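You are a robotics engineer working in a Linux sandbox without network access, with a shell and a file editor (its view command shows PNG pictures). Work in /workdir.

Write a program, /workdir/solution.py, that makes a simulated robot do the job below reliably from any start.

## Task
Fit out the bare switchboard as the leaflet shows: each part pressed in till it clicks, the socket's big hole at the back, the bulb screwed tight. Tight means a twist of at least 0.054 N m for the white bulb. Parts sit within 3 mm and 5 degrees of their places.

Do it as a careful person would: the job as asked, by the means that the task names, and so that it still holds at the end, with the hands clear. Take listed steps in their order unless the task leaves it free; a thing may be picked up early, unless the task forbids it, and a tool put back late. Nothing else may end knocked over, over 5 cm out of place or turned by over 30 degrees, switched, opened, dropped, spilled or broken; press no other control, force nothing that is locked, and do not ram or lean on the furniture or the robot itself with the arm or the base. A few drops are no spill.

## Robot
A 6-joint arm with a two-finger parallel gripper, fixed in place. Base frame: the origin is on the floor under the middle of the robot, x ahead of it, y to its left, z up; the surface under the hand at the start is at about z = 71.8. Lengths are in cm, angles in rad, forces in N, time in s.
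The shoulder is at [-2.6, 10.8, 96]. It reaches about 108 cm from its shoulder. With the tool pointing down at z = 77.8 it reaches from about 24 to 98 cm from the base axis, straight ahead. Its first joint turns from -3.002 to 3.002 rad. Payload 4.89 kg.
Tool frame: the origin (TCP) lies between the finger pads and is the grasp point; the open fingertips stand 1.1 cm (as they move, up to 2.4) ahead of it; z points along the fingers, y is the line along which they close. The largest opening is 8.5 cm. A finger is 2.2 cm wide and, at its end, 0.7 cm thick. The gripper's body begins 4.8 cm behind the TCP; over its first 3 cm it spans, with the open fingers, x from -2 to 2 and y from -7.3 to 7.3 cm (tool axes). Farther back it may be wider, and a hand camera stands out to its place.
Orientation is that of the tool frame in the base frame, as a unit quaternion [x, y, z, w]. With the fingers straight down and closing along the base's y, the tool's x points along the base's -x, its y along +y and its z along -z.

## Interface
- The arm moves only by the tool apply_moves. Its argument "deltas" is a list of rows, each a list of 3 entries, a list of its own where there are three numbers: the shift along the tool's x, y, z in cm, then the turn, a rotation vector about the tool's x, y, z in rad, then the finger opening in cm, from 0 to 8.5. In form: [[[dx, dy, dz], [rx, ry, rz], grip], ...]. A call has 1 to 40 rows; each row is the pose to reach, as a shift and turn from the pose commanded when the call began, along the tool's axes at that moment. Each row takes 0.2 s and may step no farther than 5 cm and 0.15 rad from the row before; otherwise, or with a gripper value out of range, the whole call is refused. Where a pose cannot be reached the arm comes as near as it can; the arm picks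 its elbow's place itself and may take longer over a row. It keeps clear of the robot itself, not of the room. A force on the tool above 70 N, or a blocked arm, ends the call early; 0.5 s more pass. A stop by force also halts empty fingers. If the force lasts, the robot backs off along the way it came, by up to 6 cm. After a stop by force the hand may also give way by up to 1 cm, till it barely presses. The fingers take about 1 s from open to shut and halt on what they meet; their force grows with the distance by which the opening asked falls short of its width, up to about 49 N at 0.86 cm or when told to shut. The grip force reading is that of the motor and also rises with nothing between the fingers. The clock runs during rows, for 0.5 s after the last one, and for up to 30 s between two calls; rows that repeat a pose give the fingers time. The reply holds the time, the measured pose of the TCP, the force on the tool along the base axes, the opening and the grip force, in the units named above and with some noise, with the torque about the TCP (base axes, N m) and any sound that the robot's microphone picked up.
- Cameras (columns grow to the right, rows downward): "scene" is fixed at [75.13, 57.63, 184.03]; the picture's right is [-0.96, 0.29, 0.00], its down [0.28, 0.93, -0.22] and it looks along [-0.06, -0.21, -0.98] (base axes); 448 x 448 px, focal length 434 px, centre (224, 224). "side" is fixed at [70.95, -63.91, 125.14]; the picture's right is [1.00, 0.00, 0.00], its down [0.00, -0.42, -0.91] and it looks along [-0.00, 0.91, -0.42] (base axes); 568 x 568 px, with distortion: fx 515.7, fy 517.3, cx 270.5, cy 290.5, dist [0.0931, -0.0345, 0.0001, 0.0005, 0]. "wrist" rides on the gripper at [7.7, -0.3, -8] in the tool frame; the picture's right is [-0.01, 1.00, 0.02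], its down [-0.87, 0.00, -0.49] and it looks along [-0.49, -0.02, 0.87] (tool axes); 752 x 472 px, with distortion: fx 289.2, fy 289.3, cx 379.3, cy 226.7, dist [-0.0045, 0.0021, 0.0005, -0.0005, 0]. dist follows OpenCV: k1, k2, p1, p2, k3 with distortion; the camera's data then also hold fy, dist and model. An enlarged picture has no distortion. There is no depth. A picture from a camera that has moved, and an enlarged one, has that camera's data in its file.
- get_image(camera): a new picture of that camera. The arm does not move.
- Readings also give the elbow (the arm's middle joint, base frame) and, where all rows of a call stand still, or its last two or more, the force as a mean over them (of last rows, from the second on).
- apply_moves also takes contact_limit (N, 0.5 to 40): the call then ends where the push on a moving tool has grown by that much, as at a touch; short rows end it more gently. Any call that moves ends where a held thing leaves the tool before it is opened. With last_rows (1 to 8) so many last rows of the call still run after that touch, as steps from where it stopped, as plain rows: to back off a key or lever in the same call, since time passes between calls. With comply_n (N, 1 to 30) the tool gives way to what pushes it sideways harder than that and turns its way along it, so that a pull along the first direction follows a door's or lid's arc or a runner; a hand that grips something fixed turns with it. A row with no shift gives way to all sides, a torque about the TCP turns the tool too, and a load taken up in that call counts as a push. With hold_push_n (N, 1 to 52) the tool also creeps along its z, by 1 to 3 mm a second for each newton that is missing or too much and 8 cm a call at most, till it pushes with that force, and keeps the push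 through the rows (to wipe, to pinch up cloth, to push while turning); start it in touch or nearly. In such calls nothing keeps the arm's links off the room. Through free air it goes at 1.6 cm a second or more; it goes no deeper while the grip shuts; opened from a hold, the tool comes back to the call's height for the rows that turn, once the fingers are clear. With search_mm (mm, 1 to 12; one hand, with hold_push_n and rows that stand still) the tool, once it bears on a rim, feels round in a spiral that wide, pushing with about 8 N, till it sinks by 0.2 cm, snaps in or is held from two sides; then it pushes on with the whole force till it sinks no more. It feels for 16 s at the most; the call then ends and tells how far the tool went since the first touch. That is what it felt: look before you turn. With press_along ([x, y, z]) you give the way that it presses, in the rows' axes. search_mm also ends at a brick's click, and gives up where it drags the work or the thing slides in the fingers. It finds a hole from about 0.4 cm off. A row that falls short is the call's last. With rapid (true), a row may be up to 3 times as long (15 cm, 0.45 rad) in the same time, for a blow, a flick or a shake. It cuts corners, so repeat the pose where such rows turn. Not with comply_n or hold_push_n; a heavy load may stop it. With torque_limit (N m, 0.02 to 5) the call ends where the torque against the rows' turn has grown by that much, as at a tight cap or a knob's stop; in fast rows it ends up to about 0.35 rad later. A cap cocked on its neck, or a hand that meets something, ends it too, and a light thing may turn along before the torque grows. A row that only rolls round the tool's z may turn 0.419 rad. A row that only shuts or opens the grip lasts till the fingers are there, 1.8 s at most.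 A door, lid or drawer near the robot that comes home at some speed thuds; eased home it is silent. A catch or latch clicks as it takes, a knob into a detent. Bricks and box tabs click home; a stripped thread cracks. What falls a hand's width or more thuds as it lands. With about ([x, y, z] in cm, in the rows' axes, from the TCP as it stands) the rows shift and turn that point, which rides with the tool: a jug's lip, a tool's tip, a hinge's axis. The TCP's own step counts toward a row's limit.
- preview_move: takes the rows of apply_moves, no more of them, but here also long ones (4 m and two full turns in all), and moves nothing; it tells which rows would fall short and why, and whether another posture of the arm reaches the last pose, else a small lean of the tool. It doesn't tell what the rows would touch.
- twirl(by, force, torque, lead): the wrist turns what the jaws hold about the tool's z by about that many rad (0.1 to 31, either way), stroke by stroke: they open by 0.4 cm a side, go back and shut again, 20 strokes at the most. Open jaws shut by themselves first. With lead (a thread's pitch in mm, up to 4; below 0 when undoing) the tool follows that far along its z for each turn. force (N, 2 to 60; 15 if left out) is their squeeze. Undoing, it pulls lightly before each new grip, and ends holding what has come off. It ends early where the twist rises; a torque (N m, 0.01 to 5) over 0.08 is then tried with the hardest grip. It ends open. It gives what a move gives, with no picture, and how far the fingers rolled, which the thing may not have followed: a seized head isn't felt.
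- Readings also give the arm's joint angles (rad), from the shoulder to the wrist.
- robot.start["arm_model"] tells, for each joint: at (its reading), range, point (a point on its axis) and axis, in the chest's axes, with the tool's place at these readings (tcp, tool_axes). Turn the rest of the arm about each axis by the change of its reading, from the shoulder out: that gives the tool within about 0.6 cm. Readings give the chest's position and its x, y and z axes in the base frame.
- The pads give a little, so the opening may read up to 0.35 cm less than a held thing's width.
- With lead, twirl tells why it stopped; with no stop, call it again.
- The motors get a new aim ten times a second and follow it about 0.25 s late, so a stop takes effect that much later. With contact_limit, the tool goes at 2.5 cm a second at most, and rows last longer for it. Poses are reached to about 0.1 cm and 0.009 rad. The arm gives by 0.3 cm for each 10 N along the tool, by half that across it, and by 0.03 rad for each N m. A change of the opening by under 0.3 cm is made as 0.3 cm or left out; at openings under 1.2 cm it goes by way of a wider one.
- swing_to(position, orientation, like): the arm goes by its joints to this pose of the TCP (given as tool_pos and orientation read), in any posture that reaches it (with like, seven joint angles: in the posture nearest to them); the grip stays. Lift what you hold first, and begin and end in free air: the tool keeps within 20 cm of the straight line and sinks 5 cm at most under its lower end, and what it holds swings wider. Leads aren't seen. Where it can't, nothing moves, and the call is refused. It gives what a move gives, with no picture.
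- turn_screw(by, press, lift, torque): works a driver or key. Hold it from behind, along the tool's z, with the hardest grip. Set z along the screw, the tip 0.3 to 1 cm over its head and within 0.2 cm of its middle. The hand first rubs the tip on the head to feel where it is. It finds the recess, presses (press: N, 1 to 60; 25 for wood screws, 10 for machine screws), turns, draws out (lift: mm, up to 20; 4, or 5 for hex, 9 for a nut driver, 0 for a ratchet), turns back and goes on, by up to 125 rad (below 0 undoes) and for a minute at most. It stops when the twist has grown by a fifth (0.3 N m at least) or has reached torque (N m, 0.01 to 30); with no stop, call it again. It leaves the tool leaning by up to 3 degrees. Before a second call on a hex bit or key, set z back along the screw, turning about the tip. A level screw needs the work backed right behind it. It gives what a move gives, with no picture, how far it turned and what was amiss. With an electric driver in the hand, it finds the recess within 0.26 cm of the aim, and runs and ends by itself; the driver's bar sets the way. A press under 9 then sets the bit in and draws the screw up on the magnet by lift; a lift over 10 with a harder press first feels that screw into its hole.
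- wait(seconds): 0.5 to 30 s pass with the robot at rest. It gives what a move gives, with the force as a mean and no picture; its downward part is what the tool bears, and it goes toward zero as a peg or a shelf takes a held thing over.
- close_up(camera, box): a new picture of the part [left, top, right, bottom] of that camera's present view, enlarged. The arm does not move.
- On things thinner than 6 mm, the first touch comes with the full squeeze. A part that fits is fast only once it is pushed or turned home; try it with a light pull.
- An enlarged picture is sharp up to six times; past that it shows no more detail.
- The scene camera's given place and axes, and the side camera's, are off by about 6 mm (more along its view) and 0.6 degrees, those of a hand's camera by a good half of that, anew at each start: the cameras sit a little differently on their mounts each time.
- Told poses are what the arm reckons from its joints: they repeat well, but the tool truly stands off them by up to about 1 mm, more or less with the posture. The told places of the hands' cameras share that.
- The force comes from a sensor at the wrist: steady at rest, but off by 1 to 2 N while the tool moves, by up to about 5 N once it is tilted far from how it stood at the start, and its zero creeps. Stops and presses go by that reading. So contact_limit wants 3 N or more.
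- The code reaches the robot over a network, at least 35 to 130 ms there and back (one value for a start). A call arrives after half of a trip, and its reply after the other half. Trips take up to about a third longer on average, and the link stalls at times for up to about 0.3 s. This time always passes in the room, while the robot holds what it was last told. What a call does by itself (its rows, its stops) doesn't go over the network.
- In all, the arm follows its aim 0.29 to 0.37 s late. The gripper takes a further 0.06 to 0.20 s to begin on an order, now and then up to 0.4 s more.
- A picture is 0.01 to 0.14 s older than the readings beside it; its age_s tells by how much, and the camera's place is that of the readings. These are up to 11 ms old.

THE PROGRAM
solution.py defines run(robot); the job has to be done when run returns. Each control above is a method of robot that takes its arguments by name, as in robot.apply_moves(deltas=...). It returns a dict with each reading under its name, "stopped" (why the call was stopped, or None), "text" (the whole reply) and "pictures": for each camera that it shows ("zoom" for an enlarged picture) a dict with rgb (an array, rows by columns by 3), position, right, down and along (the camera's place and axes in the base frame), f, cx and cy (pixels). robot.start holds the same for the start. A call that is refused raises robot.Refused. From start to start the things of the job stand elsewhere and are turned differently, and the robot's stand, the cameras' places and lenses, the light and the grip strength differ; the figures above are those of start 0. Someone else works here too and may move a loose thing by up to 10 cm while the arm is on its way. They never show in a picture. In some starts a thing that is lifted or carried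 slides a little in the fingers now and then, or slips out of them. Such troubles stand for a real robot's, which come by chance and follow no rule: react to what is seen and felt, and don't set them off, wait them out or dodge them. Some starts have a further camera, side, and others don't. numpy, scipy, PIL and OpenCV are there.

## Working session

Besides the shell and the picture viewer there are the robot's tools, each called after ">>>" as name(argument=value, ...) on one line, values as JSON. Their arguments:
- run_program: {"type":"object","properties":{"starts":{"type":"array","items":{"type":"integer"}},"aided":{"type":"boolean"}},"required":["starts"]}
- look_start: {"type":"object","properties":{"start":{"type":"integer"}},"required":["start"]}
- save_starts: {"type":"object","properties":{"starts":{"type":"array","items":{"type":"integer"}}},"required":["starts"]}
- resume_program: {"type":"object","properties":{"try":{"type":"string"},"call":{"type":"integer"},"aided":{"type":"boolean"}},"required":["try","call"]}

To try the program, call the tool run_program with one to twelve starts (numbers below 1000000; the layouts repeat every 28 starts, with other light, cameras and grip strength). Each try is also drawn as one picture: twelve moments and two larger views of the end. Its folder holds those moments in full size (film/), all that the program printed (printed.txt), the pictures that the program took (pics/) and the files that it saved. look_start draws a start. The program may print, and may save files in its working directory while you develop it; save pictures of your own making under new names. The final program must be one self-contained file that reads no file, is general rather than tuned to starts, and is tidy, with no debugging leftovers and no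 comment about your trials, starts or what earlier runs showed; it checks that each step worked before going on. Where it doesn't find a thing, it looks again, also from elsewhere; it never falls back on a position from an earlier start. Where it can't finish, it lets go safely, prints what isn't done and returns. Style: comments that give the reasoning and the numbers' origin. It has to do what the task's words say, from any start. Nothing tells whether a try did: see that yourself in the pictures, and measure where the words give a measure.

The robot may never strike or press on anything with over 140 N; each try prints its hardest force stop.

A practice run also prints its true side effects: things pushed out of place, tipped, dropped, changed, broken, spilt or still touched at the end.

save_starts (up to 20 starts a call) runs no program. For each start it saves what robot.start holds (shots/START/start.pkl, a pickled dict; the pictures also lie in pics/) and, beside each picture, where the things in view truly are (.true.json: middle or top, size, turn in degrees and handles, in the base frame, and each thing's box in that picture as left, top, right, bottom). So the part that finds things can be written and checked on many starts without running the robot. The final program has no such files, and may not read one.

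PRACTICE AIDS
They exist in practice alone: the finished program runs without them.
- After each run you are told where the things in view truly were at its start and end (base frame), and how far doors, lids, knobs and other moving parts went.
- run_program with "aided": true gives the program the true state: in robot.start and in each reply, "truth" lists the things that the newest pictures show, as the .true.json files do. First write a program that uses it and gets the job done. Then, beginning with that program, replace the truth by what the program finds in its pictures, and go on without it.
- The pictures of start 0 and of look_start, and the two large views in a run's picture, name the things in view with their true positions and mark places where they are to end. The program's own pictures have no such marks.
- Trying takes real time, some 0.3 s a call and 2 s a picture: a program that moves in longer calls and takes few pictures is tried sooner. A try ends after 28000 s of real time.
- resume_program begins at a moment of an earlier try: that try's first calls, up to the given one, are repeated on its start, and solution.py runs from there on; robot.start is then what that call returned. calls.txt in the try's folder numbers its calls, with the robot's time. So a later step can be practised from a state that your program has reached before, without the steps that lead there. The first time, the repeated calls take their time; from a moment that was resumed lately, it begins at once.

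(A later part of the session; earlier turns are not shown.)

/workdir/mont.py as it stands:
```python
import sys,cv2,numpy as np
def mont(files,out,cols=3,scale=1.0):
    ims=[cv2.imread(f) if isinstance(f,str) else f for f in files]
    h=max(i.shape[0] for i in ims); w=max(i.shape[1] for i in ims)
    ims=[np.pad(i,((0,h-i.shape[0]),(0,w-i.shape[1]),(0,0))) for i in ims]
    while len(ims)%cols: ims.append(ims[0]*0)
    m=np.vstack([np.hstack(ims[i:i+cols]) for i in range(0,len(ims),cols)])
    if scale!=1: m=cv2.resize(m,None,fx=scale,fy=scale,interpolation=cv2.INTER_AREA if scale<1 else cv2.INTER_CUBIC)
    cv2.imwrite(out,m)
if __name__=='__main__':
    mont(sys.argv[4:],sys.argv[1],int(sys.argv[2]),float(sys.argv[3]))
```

View /workdir/v/a.png

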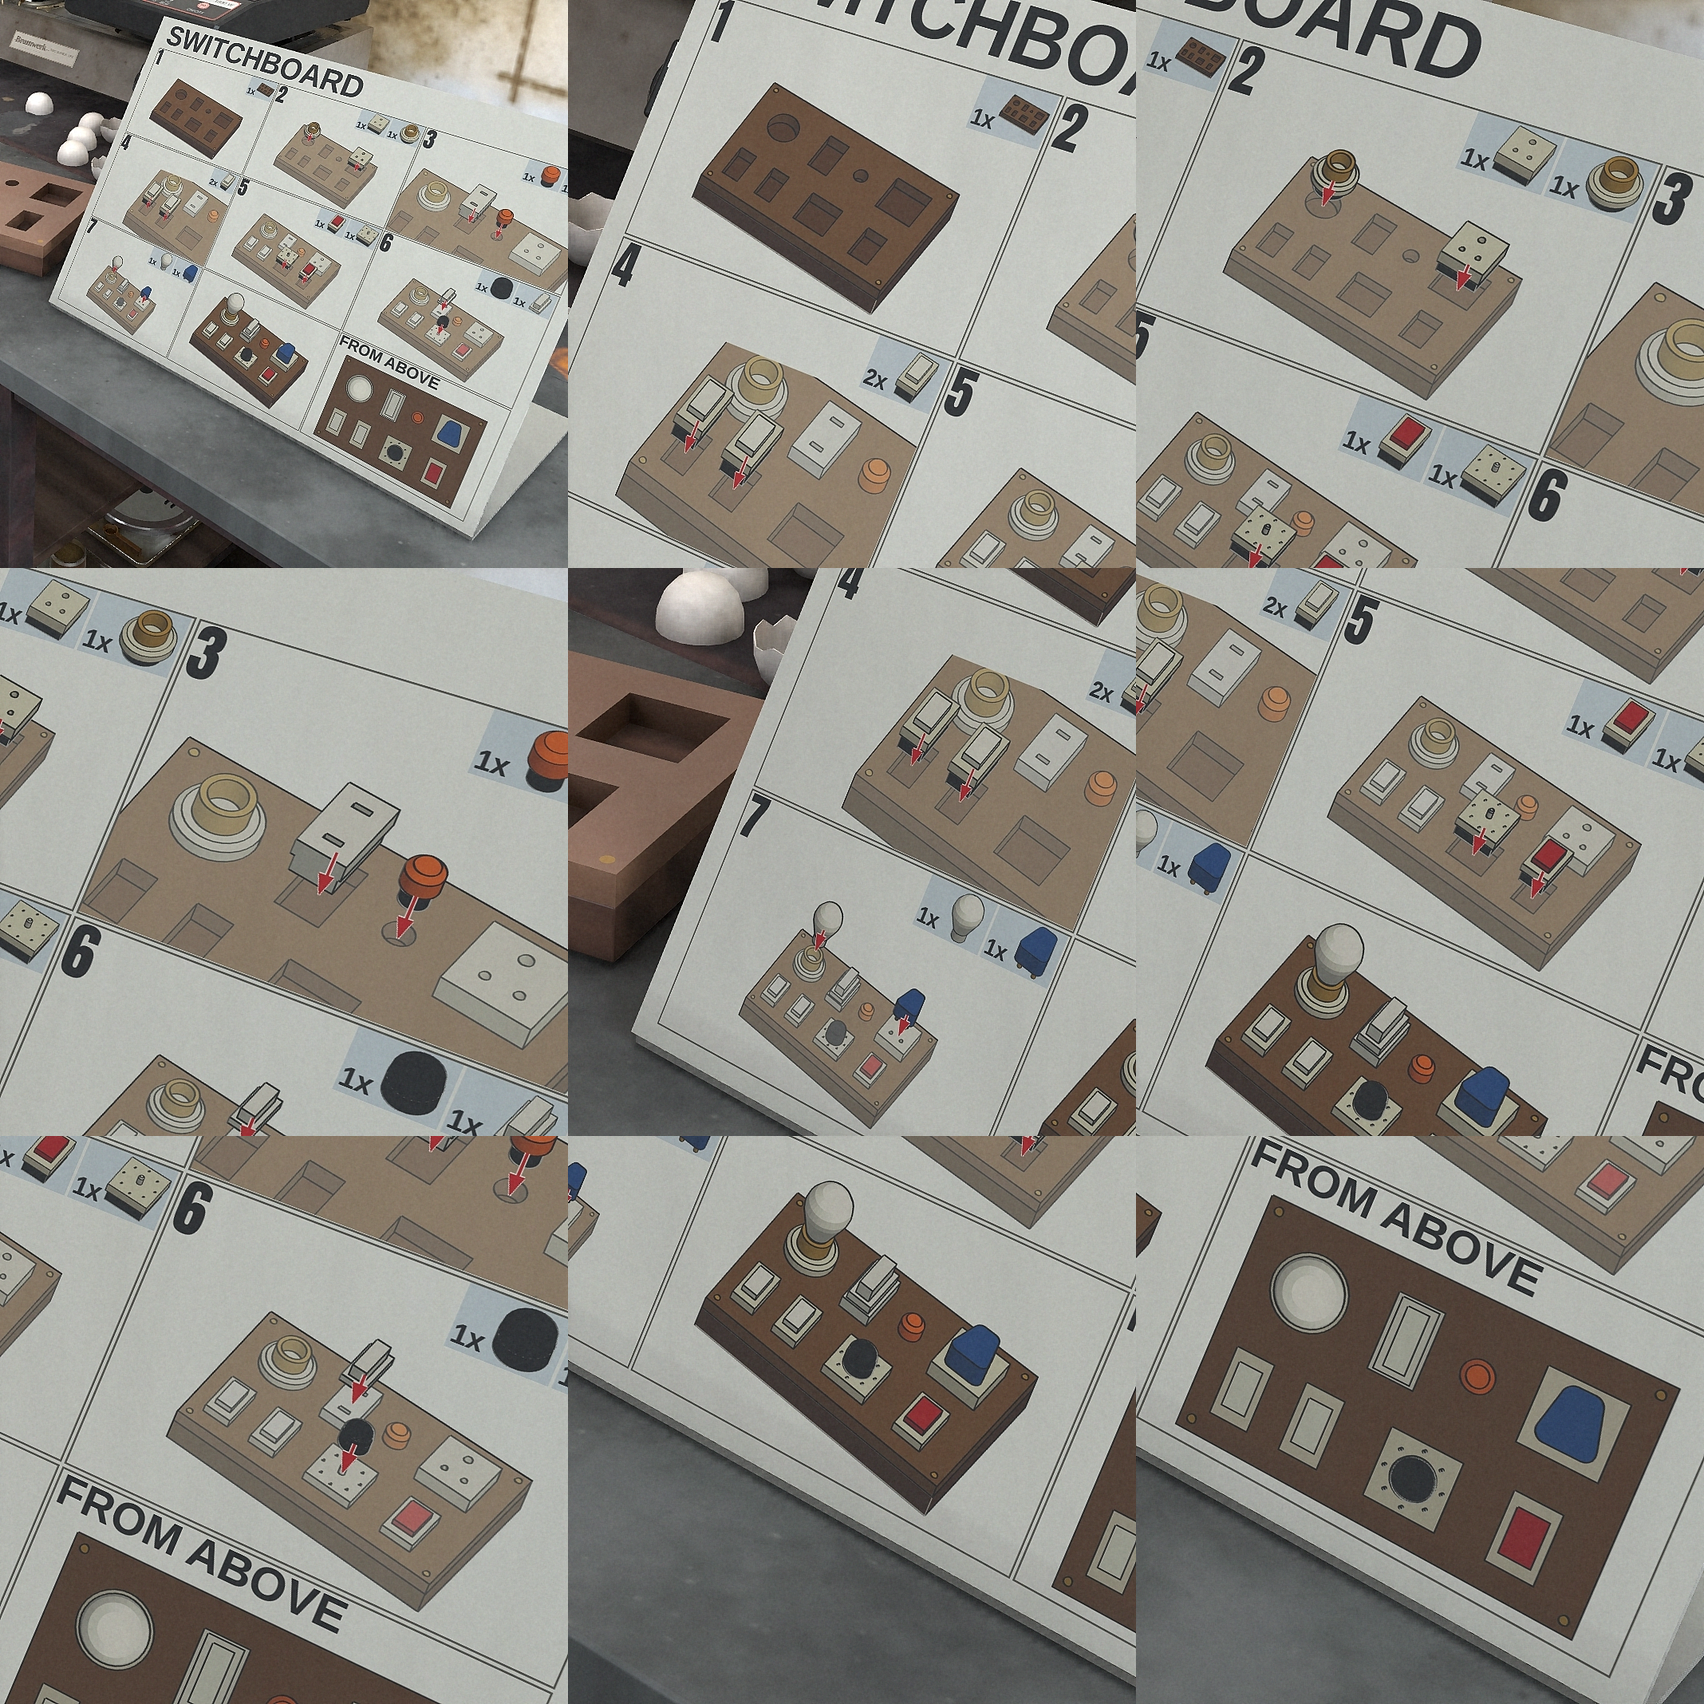

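View /workdir/v/b.png

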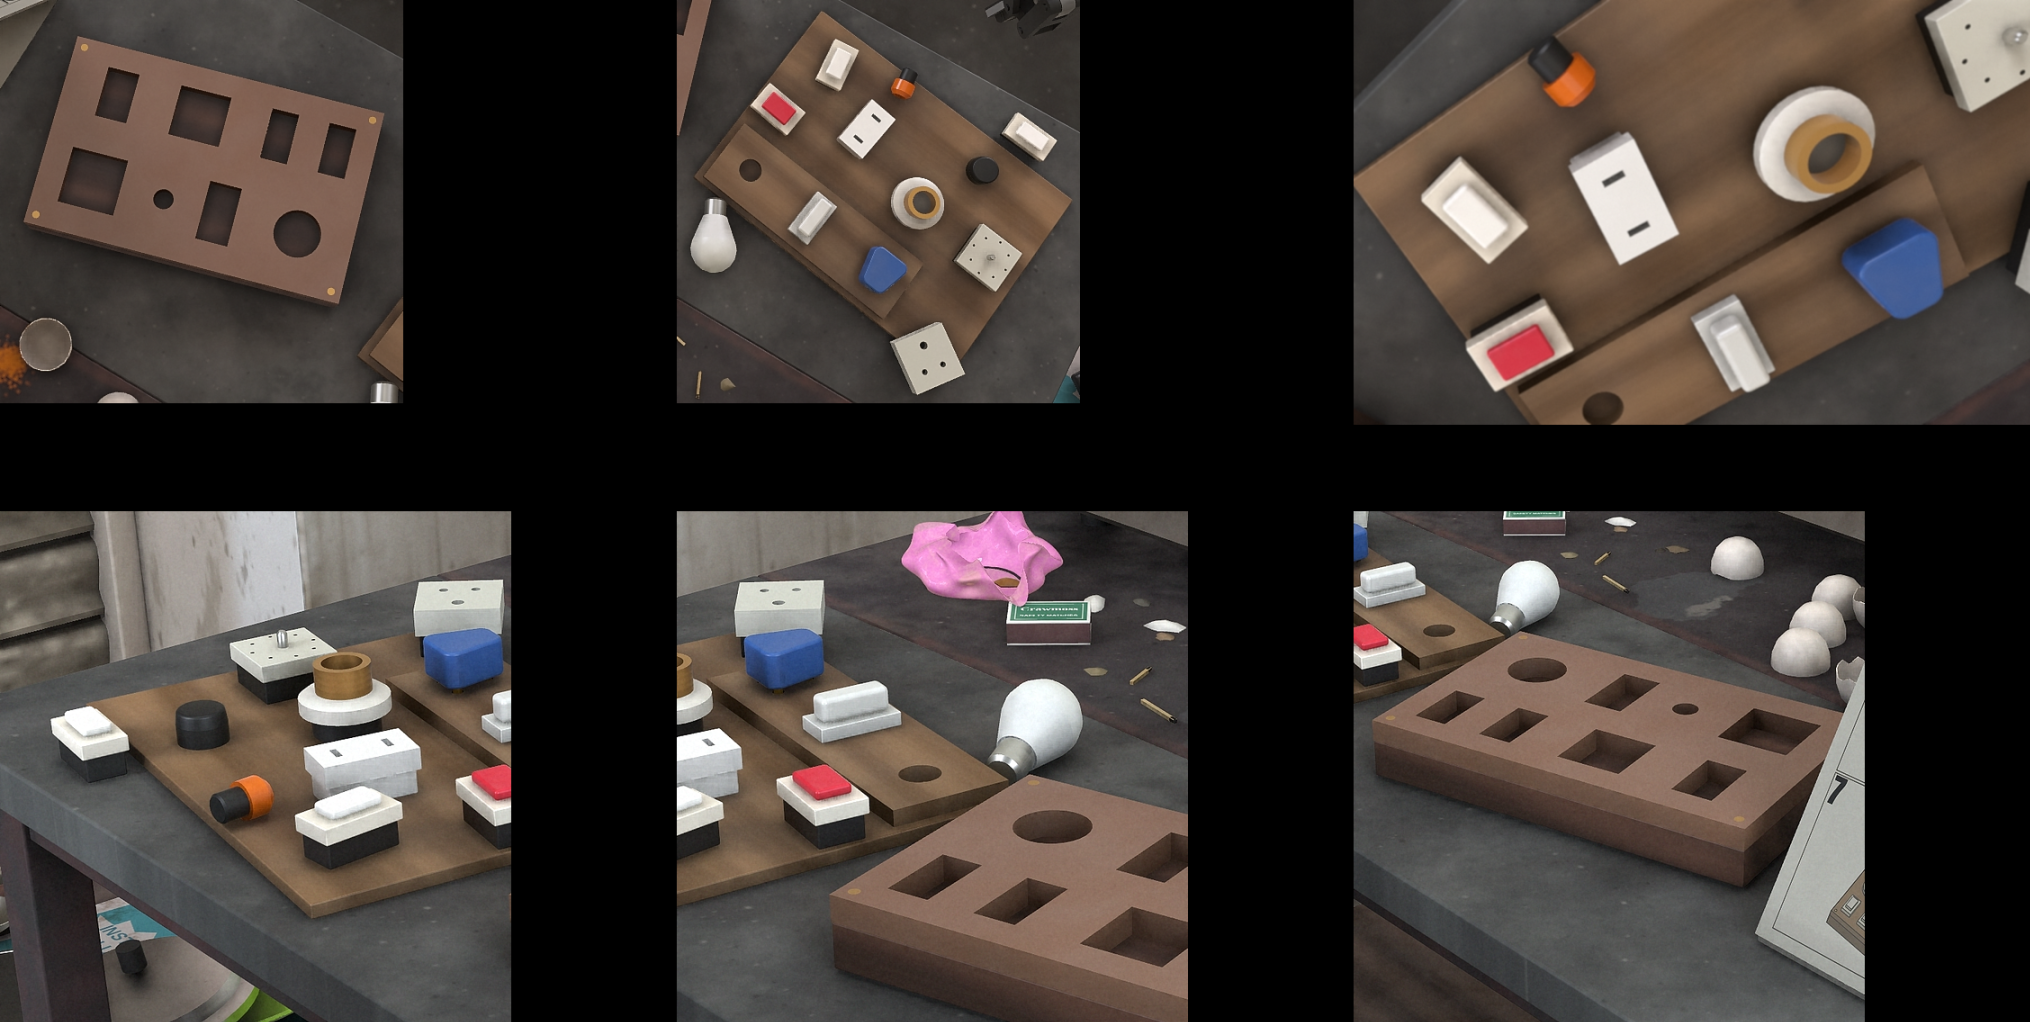

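```bash
cd /workdir && cat > tr.py <<'E'
import json,glob,numpy as np
def truth(s):
    out=[]
    for c in ('scene','wrist','side'):
        try: t=json.load(open(f'shots/{s}/pics/000_{c}.true.json'))['things']
        except FileNotFoundError: continue
        for x in t:
            if not any(x['name']==y['name'] and x['centre']==y['centre'] for y in out): out.append(x)
    return out
E
python3 - <<'E'
from tr import *
import collections
sz=collections.defaultdict(list)
for s in range(40):
    T=truth(s)
    b=[t for t in T if t['name']=='bare switchboard'][0]
    f=[t for t in T if t['name']=='fittings board'][0]
    print(s,len(T),'B',b['centre'],b['yaw'],b['size'],'F',f['centre'],f['yaw'],f['size'],[(t['name'],t['tilt']) for t in T if t['tilt']>0])
    for t in T: sz[t['name']].append(np.array(t['size']))
for k,v in sz.items():
    v=np.array(v); print(k,len(v),v.min(0),v.max(0),v.mean(0).round(2))
E
```

```text
0 14 B [69.4, 37.1, 73.7] -31.0 [24.3, 14.9, 3.7] F [45.8, 59.8, 72.7] -55.0 [29.0, 20.6, 1.6] [('pilot lamp', 90), ('white bulb', 76)]Traceback (most recent call last):
  File "<stdin>", line 7, in <module>
IndexError: list index out of range
```

View /workdir/v/scenes12.png

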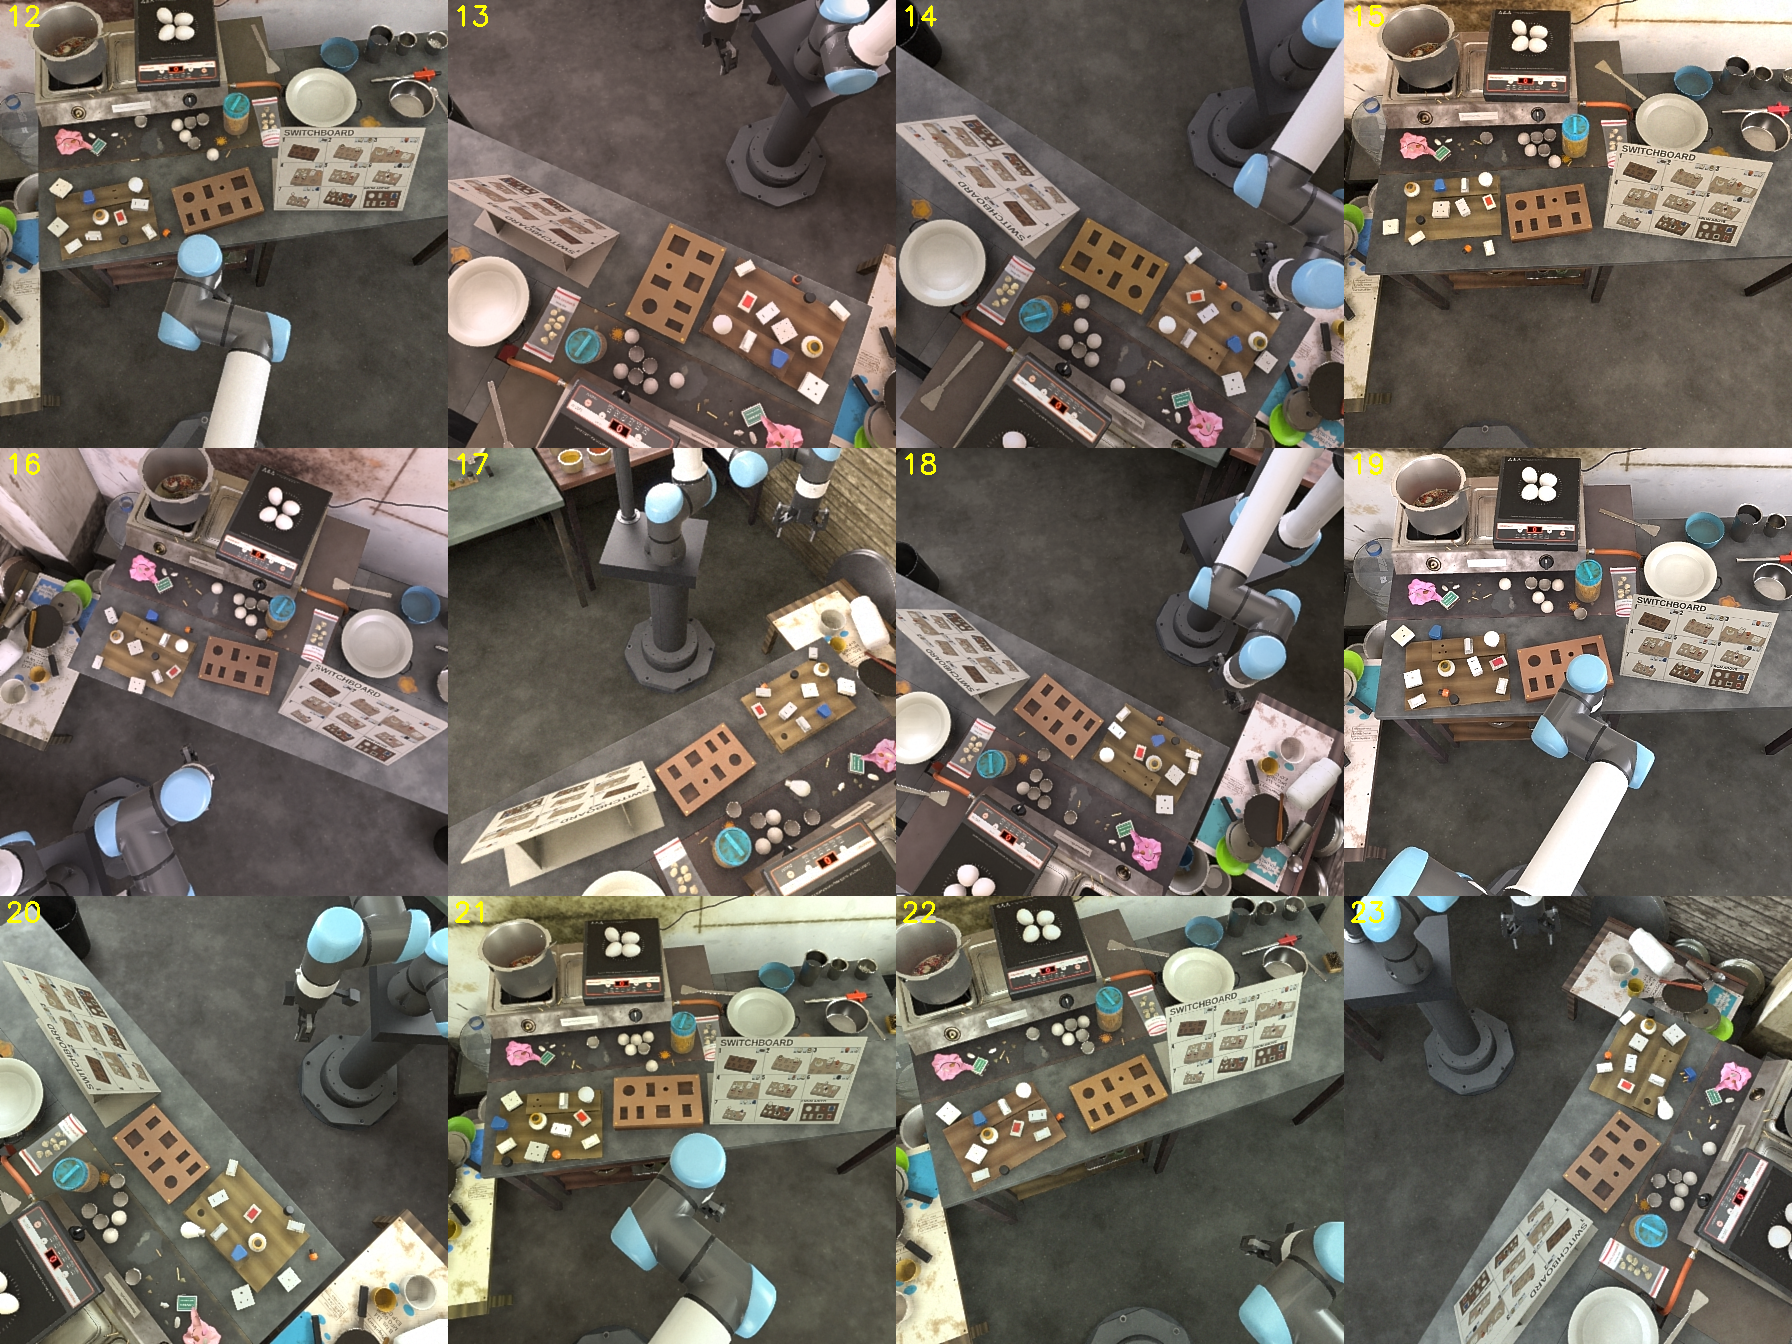

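```bash
cd /workdir && python3 - <<'E'
from tr import *
import collections
sz=collections.defaultdict(list)
for s in range(40):
    T=truth(s)
    b=[t for t in T if t['name']=='bare switchboard'][0]
    f=([t for t in T if t['name']=='fittings board']+[collections.defaultdict(str)])[0]
    print(s,len(T),'B',b['centre'],b['yaw'],b['size'],'F',f['centre'],f['yaw'],f['size'],[(t['name'],t['tilt']) for t in T if t['tilt']>0])
    for t in T: sz[t['name']].append(np.array(t['size']))
for k,v in sz.items():
    v=np.array(v); print(k,len(v),v.min(0),v.max(0),v.mean(0).round(2))
E
```

```text
0 14 B [69.4, 37.1, 73.7] -31.0 [24.3, 14.9, 3.7] F [45.8, 59.8, 72.7] -55.0 [29.0, 20.6, 1.6] [('pilot lamp', 90), ('white bulb', 76)]
1 14 B [69.8, 36.1, 73.6] -53.0 [25.1, 15.4, 3.9] F    [('pilot lamp', 90)]
2 13 B [67.6, 43.3, 74.7] -38.0 [24.4, 15.0, 3.8] F    [('pilot lamp', 90), ('china fuse carrier', 127)]
3 13 B [82.4, 34.2, 74.2] -67.0 [25.7, 15.8, 4.0] F    [('pilot lamp', 90)]
4 14 B [79.2, 37.3, 74.5] -62.0 [24.4, 15.0, 3.8] F [51.7, 53.4, 73.5] -40.0 [29.1, 20.6, 1.6] [('pilot lamp', 108), ('china fuse carrier', 110)]
5 14 B [74.7, 42.6, 74.3] -47.0 [27.0, 16.6, 4.2] F [45.7, 59.8, 73.1] -38.0 [32.2, 22.8, 1.8] [('white bulb', 75)]
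6 13 B [77.5, 44.0, 74.4] -45.0 [28.1, 17.3, 4.3] F    [('pilot lamp', 90)]
7 13 B [83.1, 45.3, 74.5] -59.0 [27.3, 16.8, 4.2] F    [('pilot lamp', 90), ('china fuse carrier', 110), ('regulator knob', 21)]
8 14 B [75.1, 49.2, 73.4] -39.0 [24.5, 15.1, 3.8] F    [('pilot lamp', 107), ('china fuse carrier', 110)]
9 13 B [70.1, 42.5, 74.0] 44.0 [27.7, 17.1, 4.3] F    [('pilot lamp', 90)]
10 13 B [82.2, 34.0, 74.3] -55.0 [25.2, 15.5, 3.9] F    [('three-pin module', 11), ('pilot lamp', 90), ('china fuse carrier', 110), ('white bulb', 75)]
11 13 B [77.8, 38.1, 73.6] -48.0 [25.3, 15.6, 3.9] F    [('three-pin module', 11), ('pilot lamp', 90), ('china fuse carrier', 110), ('white bulb', 76)]
12 13 B [70.7, 48.4, 73.4] -36.0 [25.3, 15.6, 3.9] F    [('three-pin module', 11), ('pilot lamp', 79), ('china fuse carrier', 110)]
13 13 B [75.0, 41.3, 74.3] -141.0 [28.1, 17.3, 4.3] F    [('pilot lamp', 180)]
14 15 B [65.1, 46.6, 74.7] -39.0 [26.0, 16.0, 4.0] F [40.5, 67.3, 73.5] -43.0 [31.0, 22.0, 1.7] [('pilot lamp', 90), ('white switch', 13), ('white switch', 13), ('fan regulator', 14)]
15 13 B [79.0, 43.3, 73.8] -35.0 [24.2, 14.9, 3.7] F    [('pilot lamp', 79)]
16 13 B [77.6, 44.5, 73.5] -35.0 [24.1, 14.8, 3.7] F    [('three-pin module', 14), ('china fuse base', 9), ('pilot lamp', 79)]
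17 13 B [79.7, 25.9, 73.8] -44.0 [24.1, 14.8, 3.7] F    [('three-pin module', 13), ('pilot lamp', 90), ('white switch', 17), ('white bulb', 75)]
18 14 B [84.2, 32.8, 73.1] -60.0 [26.4, 16.2, 4.1] F [60.7, 56.0, 72.0] -53.0 [31.5, 22.3, 1.8] [('pilot lamp', 109), ('china fuse carrier', 98)]
19 13 B [63.7, 45.3, 73.4] -34.0 [26.5, 16.3, 4.1] F    [('three-pin module', 15), ('pilot lamp', 90)]
20 13 B [76.8, 50.5, 73.3] -45.0 [24.5, 15.1, 3.8] F    [('pilot lamp', 79), ('regulator knob', 28), ('white bulb', 103)]
21 13 B [89.9, 35.4, 73.8] -54.0 [27.8, 17.1, 4.3] F    []
22 13 B [79.1, 40.7, 73.1] -42.0 [25.3, 15.5, 3.9] F    [('pilot lamp', 79)]
23 13 B [77.5, 55.4, 73.3] -48.0 [26.4, 16.3, 4.1] F    [('blue adaptor', 90), ('white bulb', 100)]
24 13 B [70.8, 42.3, 73.4] -37.0 [25.9, 16.0, 4.0] F    [('pilot lamp', 79)]
25 14 B [73.6, 44.1, 73.1] -37.0 [26.6, 16.4, 4.1] F [41.1, 60.3, 72.0] -40.0 [31.8, 22.5, 1.8] [('pilot lamp', 79)]
26 13 B [79.7, 35.7, 74.2] -57.0 [24.1, 14.8, 3.7] F    [('three-pin module', 16), ('pilot lamp', 90), ('white switch', 20), ('fan regulator', 18), ('china fuse carrier', 110), ('white bulb', 75)]
27 13 B [69.0, 33.4, 74.7] -34.0 [26.1, 16.0, 4.0] F    [('pilot lamp', 90), ('white bulb', 94)]
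28 14 B [69.4, 37.1, 73.7] -31.0 [24.3, 14.9, 3.7] F [45.8, 59.8, 72.7] -55.0 [29.0, 20.6, 1.6] [('pilot lamp', 90), ('white bulb', 76)]
29 13 B [69.8, 36.1, 73.6] -53.0 [25.1, 15.4, 3.9] F    [('pilot lamp', 90)]
30 13 B [67.6, 43.3, 74.7] -38.0 [24.4, 15.0, 3.8] F    [('pilot lamp', 90), ('china fuse carrier', 127)]
31 13 B [82.4, 34.2, 74.2] -67.0 [25.7, 15.8, 4.0] F    [('pilot lamp', 90)]
32 14 B [79.2, 37.3, 74.5] -62.0 [24.4, 15.0, 3.8] F    [('pilot lamp', 108), ('china fuse carrier', 110)]
33 13 B [74.6, 42.6, 74.3] -47.0 [27.0, 16.6, 4.2] F    [('white bulb', 75)]
34 14 B [77.5, 44.0, 74.4] -45.0 [28.1, 17.3, 4.3] F [52.2, 66.1, 73.2] -45.0 [33.5, 23.8, 1.9] [('pilot lamp', 90)]
35 13 B [83.1, 45.3, 74.5] -59.0 [27.3, 16.8, 4.2] F    [('pilot lamp', 90), ('china fuse carrier', 110), ('regulator knob', 21)]
36 13 B [75.1, 49.2, 73.4] -39.0 [24.5, 15.1, 3.8] F    [('pilot lamp', 107), ('china fuse carrier', 110)]
37 13 B [70.1, 42.5, 74.0] 44.0 [27.7, 17.1, 4.3] F    [('pilot lamp', 90)]
38 14 B [82.2, 34.1, 74.3] -55.0 [25.2, 15.5, 3.9] F [53.9, 52.2, 73.2] -43.0 [30.0, 21.3, 1.7] [('three-pin module', 11), ('pilot lamp', 90), ('china fuse carrier', 110), ('white bulb', 75)]
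39 13 B [77.8, 38.1, 73.6] -48.0 [25.3, 15.6, 3.9] F    [('three-pin module', 11), ('pilot lamp', 90), ('china fuse carrier', 110), ('white bulb', 76)]
bare switchboard 40 [24.1 14.8  3.7] [28.1 17.3  4.3] [25.74 15.83  3.98]
bulb holder 40 [4.6 4.6 3.8] [5.4 5.4 4.5] [4.95 4.95 4.08]
three-pin module 40 [4.6 4.6 2.8] [5.4 5.4 3.3] [4.95 4.95 2.98]
china fuse base 40 [2.8 4.8 2.4] [3.2 5.6 2.8] [2.96 5.15 2.59]
pilot lamp 40 [1.9 1.9 2.7] [2.3 2.3 3.2] [2.08 2.08 2.89]
white switch 80 [2.4 4.3 2.7] [2.8 5.  3.2] [2.57 4.56 2.88]
fan regulator 40 [4.3 4.3 3.1] [5.  5.  3.6] [4.56 4.56 3.34]
red switch 40 [2.8 4.3 2.7] [3.2 5.  3.2] [2.96 4.56 2.89]
china fuse carrier 40 [2.2 4.4 3. ] [2.6 5.2 3.5] [2.37 4.75 3.18]
regulator knob 40 [2.6 2.6 1.8] [3.  3.  2.1] [2.76 2.76 1.88]
blue adaptor 40 [3.4 3.6 3.3] [3.9 4.2 3.9] [3.59 3.87 3.57]
white bulb 40 [4.2 4.  6.7] [4.9 4.7 7.8] [4.46 4.26 7.14]
fittings board 9 [29.  20.6  1.6] [33.5 23.8  1.9] [30.79 21.83  1.72]
switchboard leaflet 3 [38.8 17.8 24.5] [40.7 18.7 25.7] [39.47 18.1  24.93]
spent match 1 [3.2 0.2 0.2] [3.2 0.2 0.2] [3.2 0.2 0.2]
```

```bash
cd /workdir && python3 - <<'E'
from tr import *
import pickle
for s in range(40):
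    for t in truth(s):
        if 'leaflet' in t['name'] or 'match' in t['name']: print(s,t)
for s in range(0,40,3):
    d=pickle.load(open(f'shots/{s}/start.pkl','rb'))
    print(s,d['chest position'],d['chest axes'][0],d['arm_model']['point'][0],d['joint angles'],list(d['pictures']))
E
cat > solution.py <<'E'
import numpy as np, pickle
def proj(p,X):
    d=np.asarray(X,float)-p['position']; z=d@p['along']
    return np.stack([p['cx']+p['f']*(d@p['right'])/z,p['cy']+p['f']*(d@p['down'])/z],-1)
def zoom(robot,cam,pts,m):
    p=robot.start['pictures'][cam]; uv=proj(p,pts)
    lo,hi=uv.min(0)-m,uv.max(0)+m
    h,w=p['rgb'].shape[:2]
    try: return robot.close_up(camera=cam,box=[max(0,int(lo[0])),max(0,int(lo[1])),min(w,int(hi[0])),min(h,int(hi[1]))])
    except robot.Refused as e: print(e)
def run(robot):
    T=robot.start['truth']
    pickle.dump(T,open('truth.pkl','wb'))
    if isinstance(T,dict): T=T.get('things',T)
    pts=[t['centre'] for t in T if max(t['size'])<10 and 'match' not in t['name']]
    b=[t for t in T if t['name']=='bare switchboard'][0]
    zoom(robot,'scene',pts,14)
    c=np.array(b['centre'])
    zoom(robot,'scene',[c+[14,0,0],c-[14,0,0],c+[0,14,0],c-[0,14,0]],8)
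    if 'side' in robot.start['pictures']:
        c=np.array([103,12,84.])
        zoom(robot,'side',[c+[16,-16,-13],c+[-16,16,-13],c+[16,-16,13],c+[-16,16,13]],10)
        zoom(robot,'side',pts,20)
E
```

```text
1 {'name': 'switchboard leaflet', 'centre': [94.5, 9.8, 84.0], 'size': [38.8, 17.8, 24.5], 'yaw': -64.0, 'tilt': 0, 'foot_top_z': [71.7, 96.2], 'box': [259, 111, 414, 205]}
8 {'name': 'switchboard leaflet', 'centre': [95.5, 19.1, 84.3], 'size': [40.7, 18.7, 25.7], 'yaw': -54.0, 'tilt': 0, 'foot_top_z': [71.5, 97.2], 'box': [268, 155, 436, 256]}
14 {'name': 'spent match', 'centre': [57.6, 75.5, 72.8], 'size': [3.2, 0.2, 0.2], 'yaw': -42.0, 'tilt': 0, 'foot_top_z': [72.7, 72.9]}
32 {'name': 'switchboard leaflet', 'centre': [99.7, 7.0, 84.9], 'size': [38.9, 17.8, 24.6], 'yaw': -52.0, 'tilt': 0, 'foot_top_z': [72.6, 97.2], 'box': [227, 4, 361, 181]}
0 [-0.01, 0.0, 96.01] [1.0, -0.0002, 0.0] [6.0, 0.0, 0.0] [0.668, 0.185, 0.0, 1.648, 1.833, 1.571, 0.668] ['scene', 'wrist', 'side']
3 [-0.01, -0.01, 95.99] [1.0, 0.0, 0.0] [6.0, 0.0, 0.0] [0.124, 0.051, 0.0, 1.892, 1.944, 1.571, 0.124] ['scene', 'wrist', 'side']
6 [-0.0, -0.01, 95.99] [1.0, 0.0, 0.0] [6.0, 0.0, 0.0] [0.99, -0.127, 0.0, 2.072, 1.943, 1.571, 0.991] ['scene', 'wrist', 'side']
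9 [0.01, 0.0, 96.01] [1.0, 0.0004, 0.0] [6.0, 0.0, 0.0] [0.049, 0.052, 0.0, 1.909, 1.963, 1.571, 0.047] ['scene', 'wrist', 'side']
12 [0.0, 0.01, 95.99] [1.0, -0.0002, 0.0] [6.0, 0.0, 0.0] [0.379, -0.12, 0.0, 1.941, 1.82, 1.569, 0.38] ['scene', 'wrist', 'side']
15 [0.0, -0.01, 96.01] [1.0, 0.0, 0.0] [6.0, 0.0, 0.0] [1.269, 0.215, 0.0, 1.635, 1.848, 1.571, 1.269] ['scene', 'wrist', 'side']
18 [0.0, -0.0, 96.0] [1.0, 0.0002, 0.0] [6.0, 0.0, 0.0] [0.712, 0.162, 0.0, 1.81, 1.97, 1.571, 0.709] ['scene', 'wrist', 'side']
21 [-0.01, 0.02, 95.99] [1.0, -0.0003, 0.0] [6.0, 0.0, 0.0] [-0.099, 0.187, 0.0, 1.632, 1.817, 1.571, -0.098] ['scene', 'wrist', 'side']
24 [-0.0, 0.01, 96.0] [1.0, 0.0, 0.0] [6.0, 0.0, 0.0] [0.922, -0.18, 0.0, 1.993, 1.815, 1.571, 0.92] ['scene', 'wrist', 'side']
27 [0.0, -0.01, 96.01] [1.0, 0.0002, 0.0] [6.0, 0.0, 0.0] [-0.225, 0.082, 0.0, 1.648, 1.731, 1.571, -0.225] ['scene', 'wrist', 'side']
30 [0.0, -0.01, 95.99] [1.0, -0.0003, 0.0] [6.0, 0.0, 0.0] [1.335, 0.244, 0.0, 1.536, 1.778, 1.571, 1.337] ['scene', 'wrist', 'side']
33 [-0.0, 0.0, 96.01] [1.0, 0.0003, 0.0] [6.0, 0.0, 0.0] [-0.133, 0.066, 0.0, 1.941, 2.004, 1.571, -0.133] ['scene', 'wrist', 'side']
36 [-0.0, 0.0, 95.98] [1.0, -0.0004, 0.0] [6.0, 0.0, 0.0] [-0.112, 0.019, 0.0, 1.854, 1.871, 1.569, -0.112] ['scene', 'wrist', 'side']
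39 [-0.0, 0.01, 95.98] [1.0, 0.0001, 0.0] [6.0, 0.0, 0.0] [-0.003, -0.028, 0.0, 1.883, 1.857, 1.573, -0.003] ['scene', 'wrist', 'side']
```

>>> run_program(starts=[1], aided=true)

```text
start 1: the program ran to its end; ended at 0 s after 4 calls; force stops 0; side effects: none; picture: runs/004_start1/film.png
truly, at the start (base frame, cm): bare switchboard middle [69.8, 36.1, 73.6], turned -53.0 degrees; bulb holder middle [41.8, 70.2, 74.5], turned -103.0 degrees; three-pin module middle [48.0, 76.3, 73.9], turned -86.0 degrees; china fuse base middle [61.9, 59.5, 73.8], turned 83.0 degrees; pilot lamp middle [49.0, 56.7, 73.5], turned 74.0 degrees; white switch middle [38.9, 76.1, 73.1], turned -33.0 degrees; white switch middle [57.2, 51.9, 73.9], turned -38.0 degrees; fan regulator middle [48.3, 64.3, 74.1], turned -178.0 degrees; red switch middle [54.7, 62.8, 73.9], turned -153.0 degrees; china fuse carrier middle [60.0, 68.3, 74.0], turned 143.0 degrees; regulator knob middle [39.1, 57.6, 72.6], turned 136.0 degrees; blue adaptor middle [53.9, 73.0, 74.2], turned -37.0 degrees; white bulb middle [65.8, 64.0, 76.0], turned -40.0 degrees; switchboard leaflet middle [94.5, 9.8, 84.0], turned -64.0 degrees
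truly, at the end (base frame, cm): bare switchboard middle [69.8, 36.1, 73.6], turned -53.0 degrees; bulb holder middle [41.8, 70.2, 74.5], turned -103.0 degrees; three-pin module middle [48.0, 76.3, 73.9], turned -86.0 degrees; china fuse base middle [61.9, 59.5, 73.8], turned 83.0 degrees; pilot lamp middle [49.0, 56.7, 73.5], turned 74.0 degrees; white switch middle [38.9, 76.1, 73.1], turned -33.0 degrees; white switch middle [57.2, 51.9, 73.9], turned -38.0 degrees; fan regulator middle [48.3, 64.3, 74.1], turned -178.0 degrees; red switch middle [54.7, 62.8, 73.9], turned -153.0 degrees; china fuse carrier middle [60.0, 68.3, 74.0], turned 143.0 degrees; regulator knob middle [39.1, 57.6, 72.6], turned 136.0 degrees; blue adaptor middle [53.9, 73.0, 74.2], turned -37.0 degrees; white bulb middle [65.8, 64.0, 76.0], turned -40.0 degrees; switchboard leaflet middle [94.5, 9.8, 84.0], turned -64.0 degrees
```

```bash
cd /workdir && python3 -c "
import pickle
T=pickle.load(open('runs/004_start1/truth.pkl','rb')); print(type(T)); print(T[:3])"; python3 mont.py v/a.png 4 0.9 runs/004_start1/pics/00[1-9]_zoom.png; ls runs/004_start1/film
```

```text
<class 'list'>
[{'name': 'bare switchboard', 'centre': [69.8, 36.1, 73.6], 'size': [25.1, 15.4, 3.9], 'yaw': -53.0, 'tilt': 0, 'foot_top_z': [71.7, 75.6]}, {'name': 'bulb holder', 'centre': [41.8, 70.2, 74.5], 'size': [4.8, 4.8, 4.0], 'yaw': -103.0, 'tilt': 0, 'foot_top_z': [72.5, 76.5]}, {'name': 'three-pin module', 'centre': [48.0, 76.3, 73.9], 'size': [4.8, 4.8, 2.9], 'yaw': -86.0, 'tilt': 0, 'foot_top_z': [72.5, 75.4]}]
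00_0s.png
01_0s.png
02_0s.png
03_0s.png
04_0s.png
05_0s.png
06_0s.png
07_0s.png
08_0s.png
09_0s.png
10_0s.png
11_0s.png
```

View /workdir/runs/004_start1/film.png

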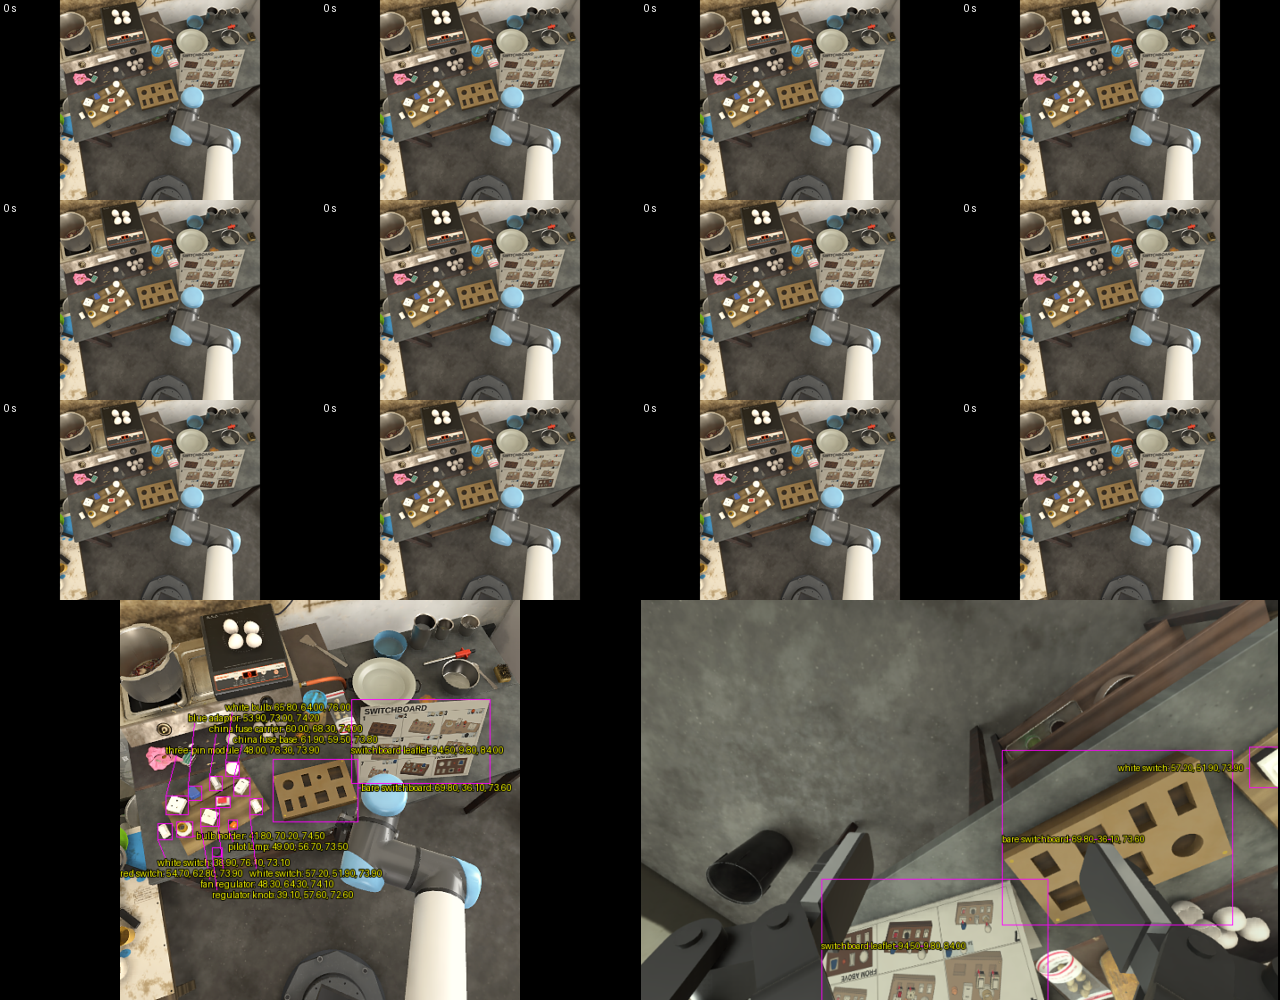

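```bash
mkdir -p /workdir/src /workdir/exp && cd /workdir && cat > exp/base.py <<'E'
import numpy as np, pickle, cv2, time
from scipy.spatial.transform import Rotation as Rot
def rv(v): return Rot.from_rotvec(np.asarray(v,float)).as_matrix()
def logr(R): return Rot.from_matrix(R).as_rotvec()
def pose(R=None,p=(0,0,0)):
    T=np.eye(4)
    if R is not None: T[:3,:3]=R
    T[:3,3]=p; return T
def inv(T): return pose(T[:3,:3].T,-T[:3,:3].T@T[:3,3])
DOWN=np.diag([-1.,1,-1])
def down(yaw,pitch=0): return rv([0,0,yaw])@DOWN@rv([0,pitch,0])
def proj(p,X):
    d=np.asarray(X,float)-p['position']; z=d@p['along']
    return np.stack([p['cx']+p['f']*(d@p['right'])/z,p['cy']+p['f']*(d@p['down'])/z],-1)
class Arm:
    def __init__(s,robot):
        s.r=robot; s.last=robot.start; s.log=[]; s.pics=[]
        m=robot.start['arm_model']; s.m=m; s.c=np.array(robot.start['chest position'])
        w=robot.start['pictures']['wrist']; s.w=w
        s.cam=inv(s.T)@pose(np.column_stack([w['right'],w['down'],w['along']]),w['position'])
        s.grip=8.5
    @property
    def T(s): return pose(Rot.from_quat(s.last['orientation']).as_matrix(),s.last['tool_pos'])
    @property
    def q(s): return np.array(s.last['joint angles'])
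    def fk(s,q):
        M=np.eye(4); ax=[];pt=[]
        for i in range(7):
            a=np.array(s.m['axis'][i]);p=np.array(s.m['point'][i])+s.c
            ax.append(M[:3,:3]@a); pt.append(M[:3,:3]@p+M[:3,3])
            R=rv(a*(q[i]-s.m['at'][i])); M=M@pose(R,p-R@p)
        return M@pose(np.array(s.m['tool_axes']).T,np.array(s.m['tcp'])+s.c),np.array(ax),np.array(pt)
    def ik(s,T):
        p=T[:3,3]; q=np.array([np.arctan2(p[1],p[0]-6)-.16,.6,0,1.3,1.9,1.57,0])
        E=s.fk(q)[0][:3,:3].T@T[:3,:3]; q[6]=np.arctan2(E[1,0]-E[0,1],E[0,0]+E[1,1])
        for _ in range(60):
            F,ax,pt=s.fk(q); e=np.r_[p-F[:3,3],30*logr(T[:3,:3]@F[:3,:3].T)]
            if np.linalg.norm(e)<.01: break
            J=np.vstack([np.cross(ax,F[:3,3]-pt).T,30*ax.T]); d=np.linalg.solve(J.T@J+np.eye(7),J.T@e); q+=d*min(1,.4/abs(d).max())
        else: return None
        q[6]=(q[6]+np.pi)%(2*np.pi)-np.pi
        return q
    def call(s,name,show=False,**k):
        t=time.time(); r=getattr(s.r,name)(**k); 
        if 'tool_pos' in r: s.last=r
        if show or r.get('stopped'): print('>>',name,{a:b for a,b in k.items() if a!='deltas'},'%.1fs'%(time.time()-t),' | '.join(l for l in r['text'].split('\n') if not l.startswith(('chest','elbow','joint','orient'))))
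        return r
    def rows(s,Ts,**k):
        I=inv(s.T); d=[]
        for T in Ts:
            D=I@T; d.append([D[:3,3].tolist(),logr(D[:3,:3]).tolist(),s.grip])
        return s.call('apply_moves',deltas=d,**k)
    def go(s,T,step=4,**k):
        qa=s.q; qb=s.ik(T)
        if qb is None or abs(qb[6])>3.04: print('unreachable',T[:3,3],qb); return None
        A=s.T; n=int(max(1,np.ceil(np.linalg.norm(T[:3,3]-A[:3,3])/step)))
        Rs=[s.fk(qa+(qb-qa)*t)[0][:3,:3] for t in np.linspace(0,1,21)]
        n=max(n,int(np.ceil(20*max(np.linalg.norm(logr(a.T@b)) for a,b in zip(Rs,Rs[1:]))/.13)))
        Ts=[pose(s.fk(qa+(qb-qa)*t)[0][:3,:3],A[:3,3]+(T[:3,3]-A[:3,3])*t) for t in np.arange(1,n)/n]+[T]
        for i in range(0,n,22): r=s.rows(Ts[i:i+22]+([T] if i+22>=n else []),**k)
        return r
    def shift(s,d,**k):
        T=s.T; T[:3,3]+=d; return s.go(T,**k)
    def jaws(s,g,**k):
        s.grip=g; return s.rows([s.T]*2,**k)
    def camera(s):
        C=s.T@s.cam; return dict(s.w,position=C[:3,3],right=C[:3,0],down=C[:3,1],along=C[:3,2])
    def zoom(s,X,rad,cam='wrist',tag=''):
        p=s.camera() if cam=='wrist' else s.r.start['pictures'][cam]
        u=proj(p,X); h,w=p['rgb'].shape[:2]; m=min(h/2,rad*p['f']/((np.asarray(X)-p['position'])@p['along'])); m=np.array([m*w/h,m]); u=np.clip(u,m,[w,h]-m)
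        r=s.call('close_up',camera=cam,box=[int(v) for v in np.r_[u-m,u+m]])
        s.pics.append(dict(r['pictures']['zoom'],tool=s.T,tag=tag,cam=cam,grip=s.last['grip_width'],q=s.q)); return r
    def shot(s,cam='wrist',tag=''):
        r=s.call('get_image',camera=cam); s.pics.append(dict(r['pictures'][cam],tool=s.T,tag=tag,cam=cam,grip=s.last['grip_width'],q=s.q)); return r
    def view(s,X,dist,yaw,pitch=0,off=.0):
        R=down(yaw,pitch); d=R@s.cam[:3,:3]@np.array([0,-np.sin(off),np.cos(off)])
        return s.go(pose(R,np.asarray(X)-d*dist-R@s.cam[:3,3]))
    def save(s): pickle.dump(dict(pics=s.pics,start={k:v for k,v in s.r.start.items()}),open('data.pkl','wb'))
def thing(r,name,k=0): return [t for t in r['truth'] if t['name']==name][k]
E
cat > exp/e1.py <<'E'
def run(robot):
    a=Arm(robot); st=robot.start
    b=thing(st,'bare switchboard'); c=np.array(b['centre']); c[2]=b['foot_top_z'][1]; y0=np.pi/4
    r=a.shift([0,0,1],show=True); print(list(r), list(r['pictures']))
    r=a.shot(); print(r['text'])
    for yaw,pitch,d in ((0,0,33),(0,.35,30),(-1.5,0,30),(-2.6,0.1,30),(1.0,0.1,36),(0,0,24),(-.8,-.2,28)):
        if a.view(c,d,y0+yaw,pitch,.15) is None: continue
        r=a.zoom(c,12,tag='board')
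    print(r['text'])
    for t in st['truth']:
        if max(t['size'])>10: continue
        for yaw,pitch in ((0,.3),(0,-.45),(-1.6,-.3),(1.6,-.3)):
            if a.view(t['centre'],22,y0+yaw,pitch,.0) is None: continue
            a.zoom(t['centre'],max(3.2,max(t['size'])*.7),tag=t['name'])
    a.go(pose(down(0),[50,25,90]))
    for g in (8.5,5,2.5,0):
        a.jaws(g,show=True); a.shot(tag='grip')
    for yaw in (0.23,0.23+np.pi/2):
        T=pose(down(yaw),[50,25,105]); a.go(T); print((inv(T)@a.T)[:3,3],logr((inv(T)@a.T)[:3,:3])); a.go(T);print((inv(T)@a.T)[:3,3],logr((inv(T)@a.T)[:3,:3]))
        a.zoom([50,25,118],20,'side',tag='arm')
        for g in (8.5,5,2.5,0):
            a.jaws(g); a.zoom([50,25,110],9,'side',tag='hand')
    a.save()
E
cat exp/base.py exp/e1.py > solution.py
```

```text
(no output)
```

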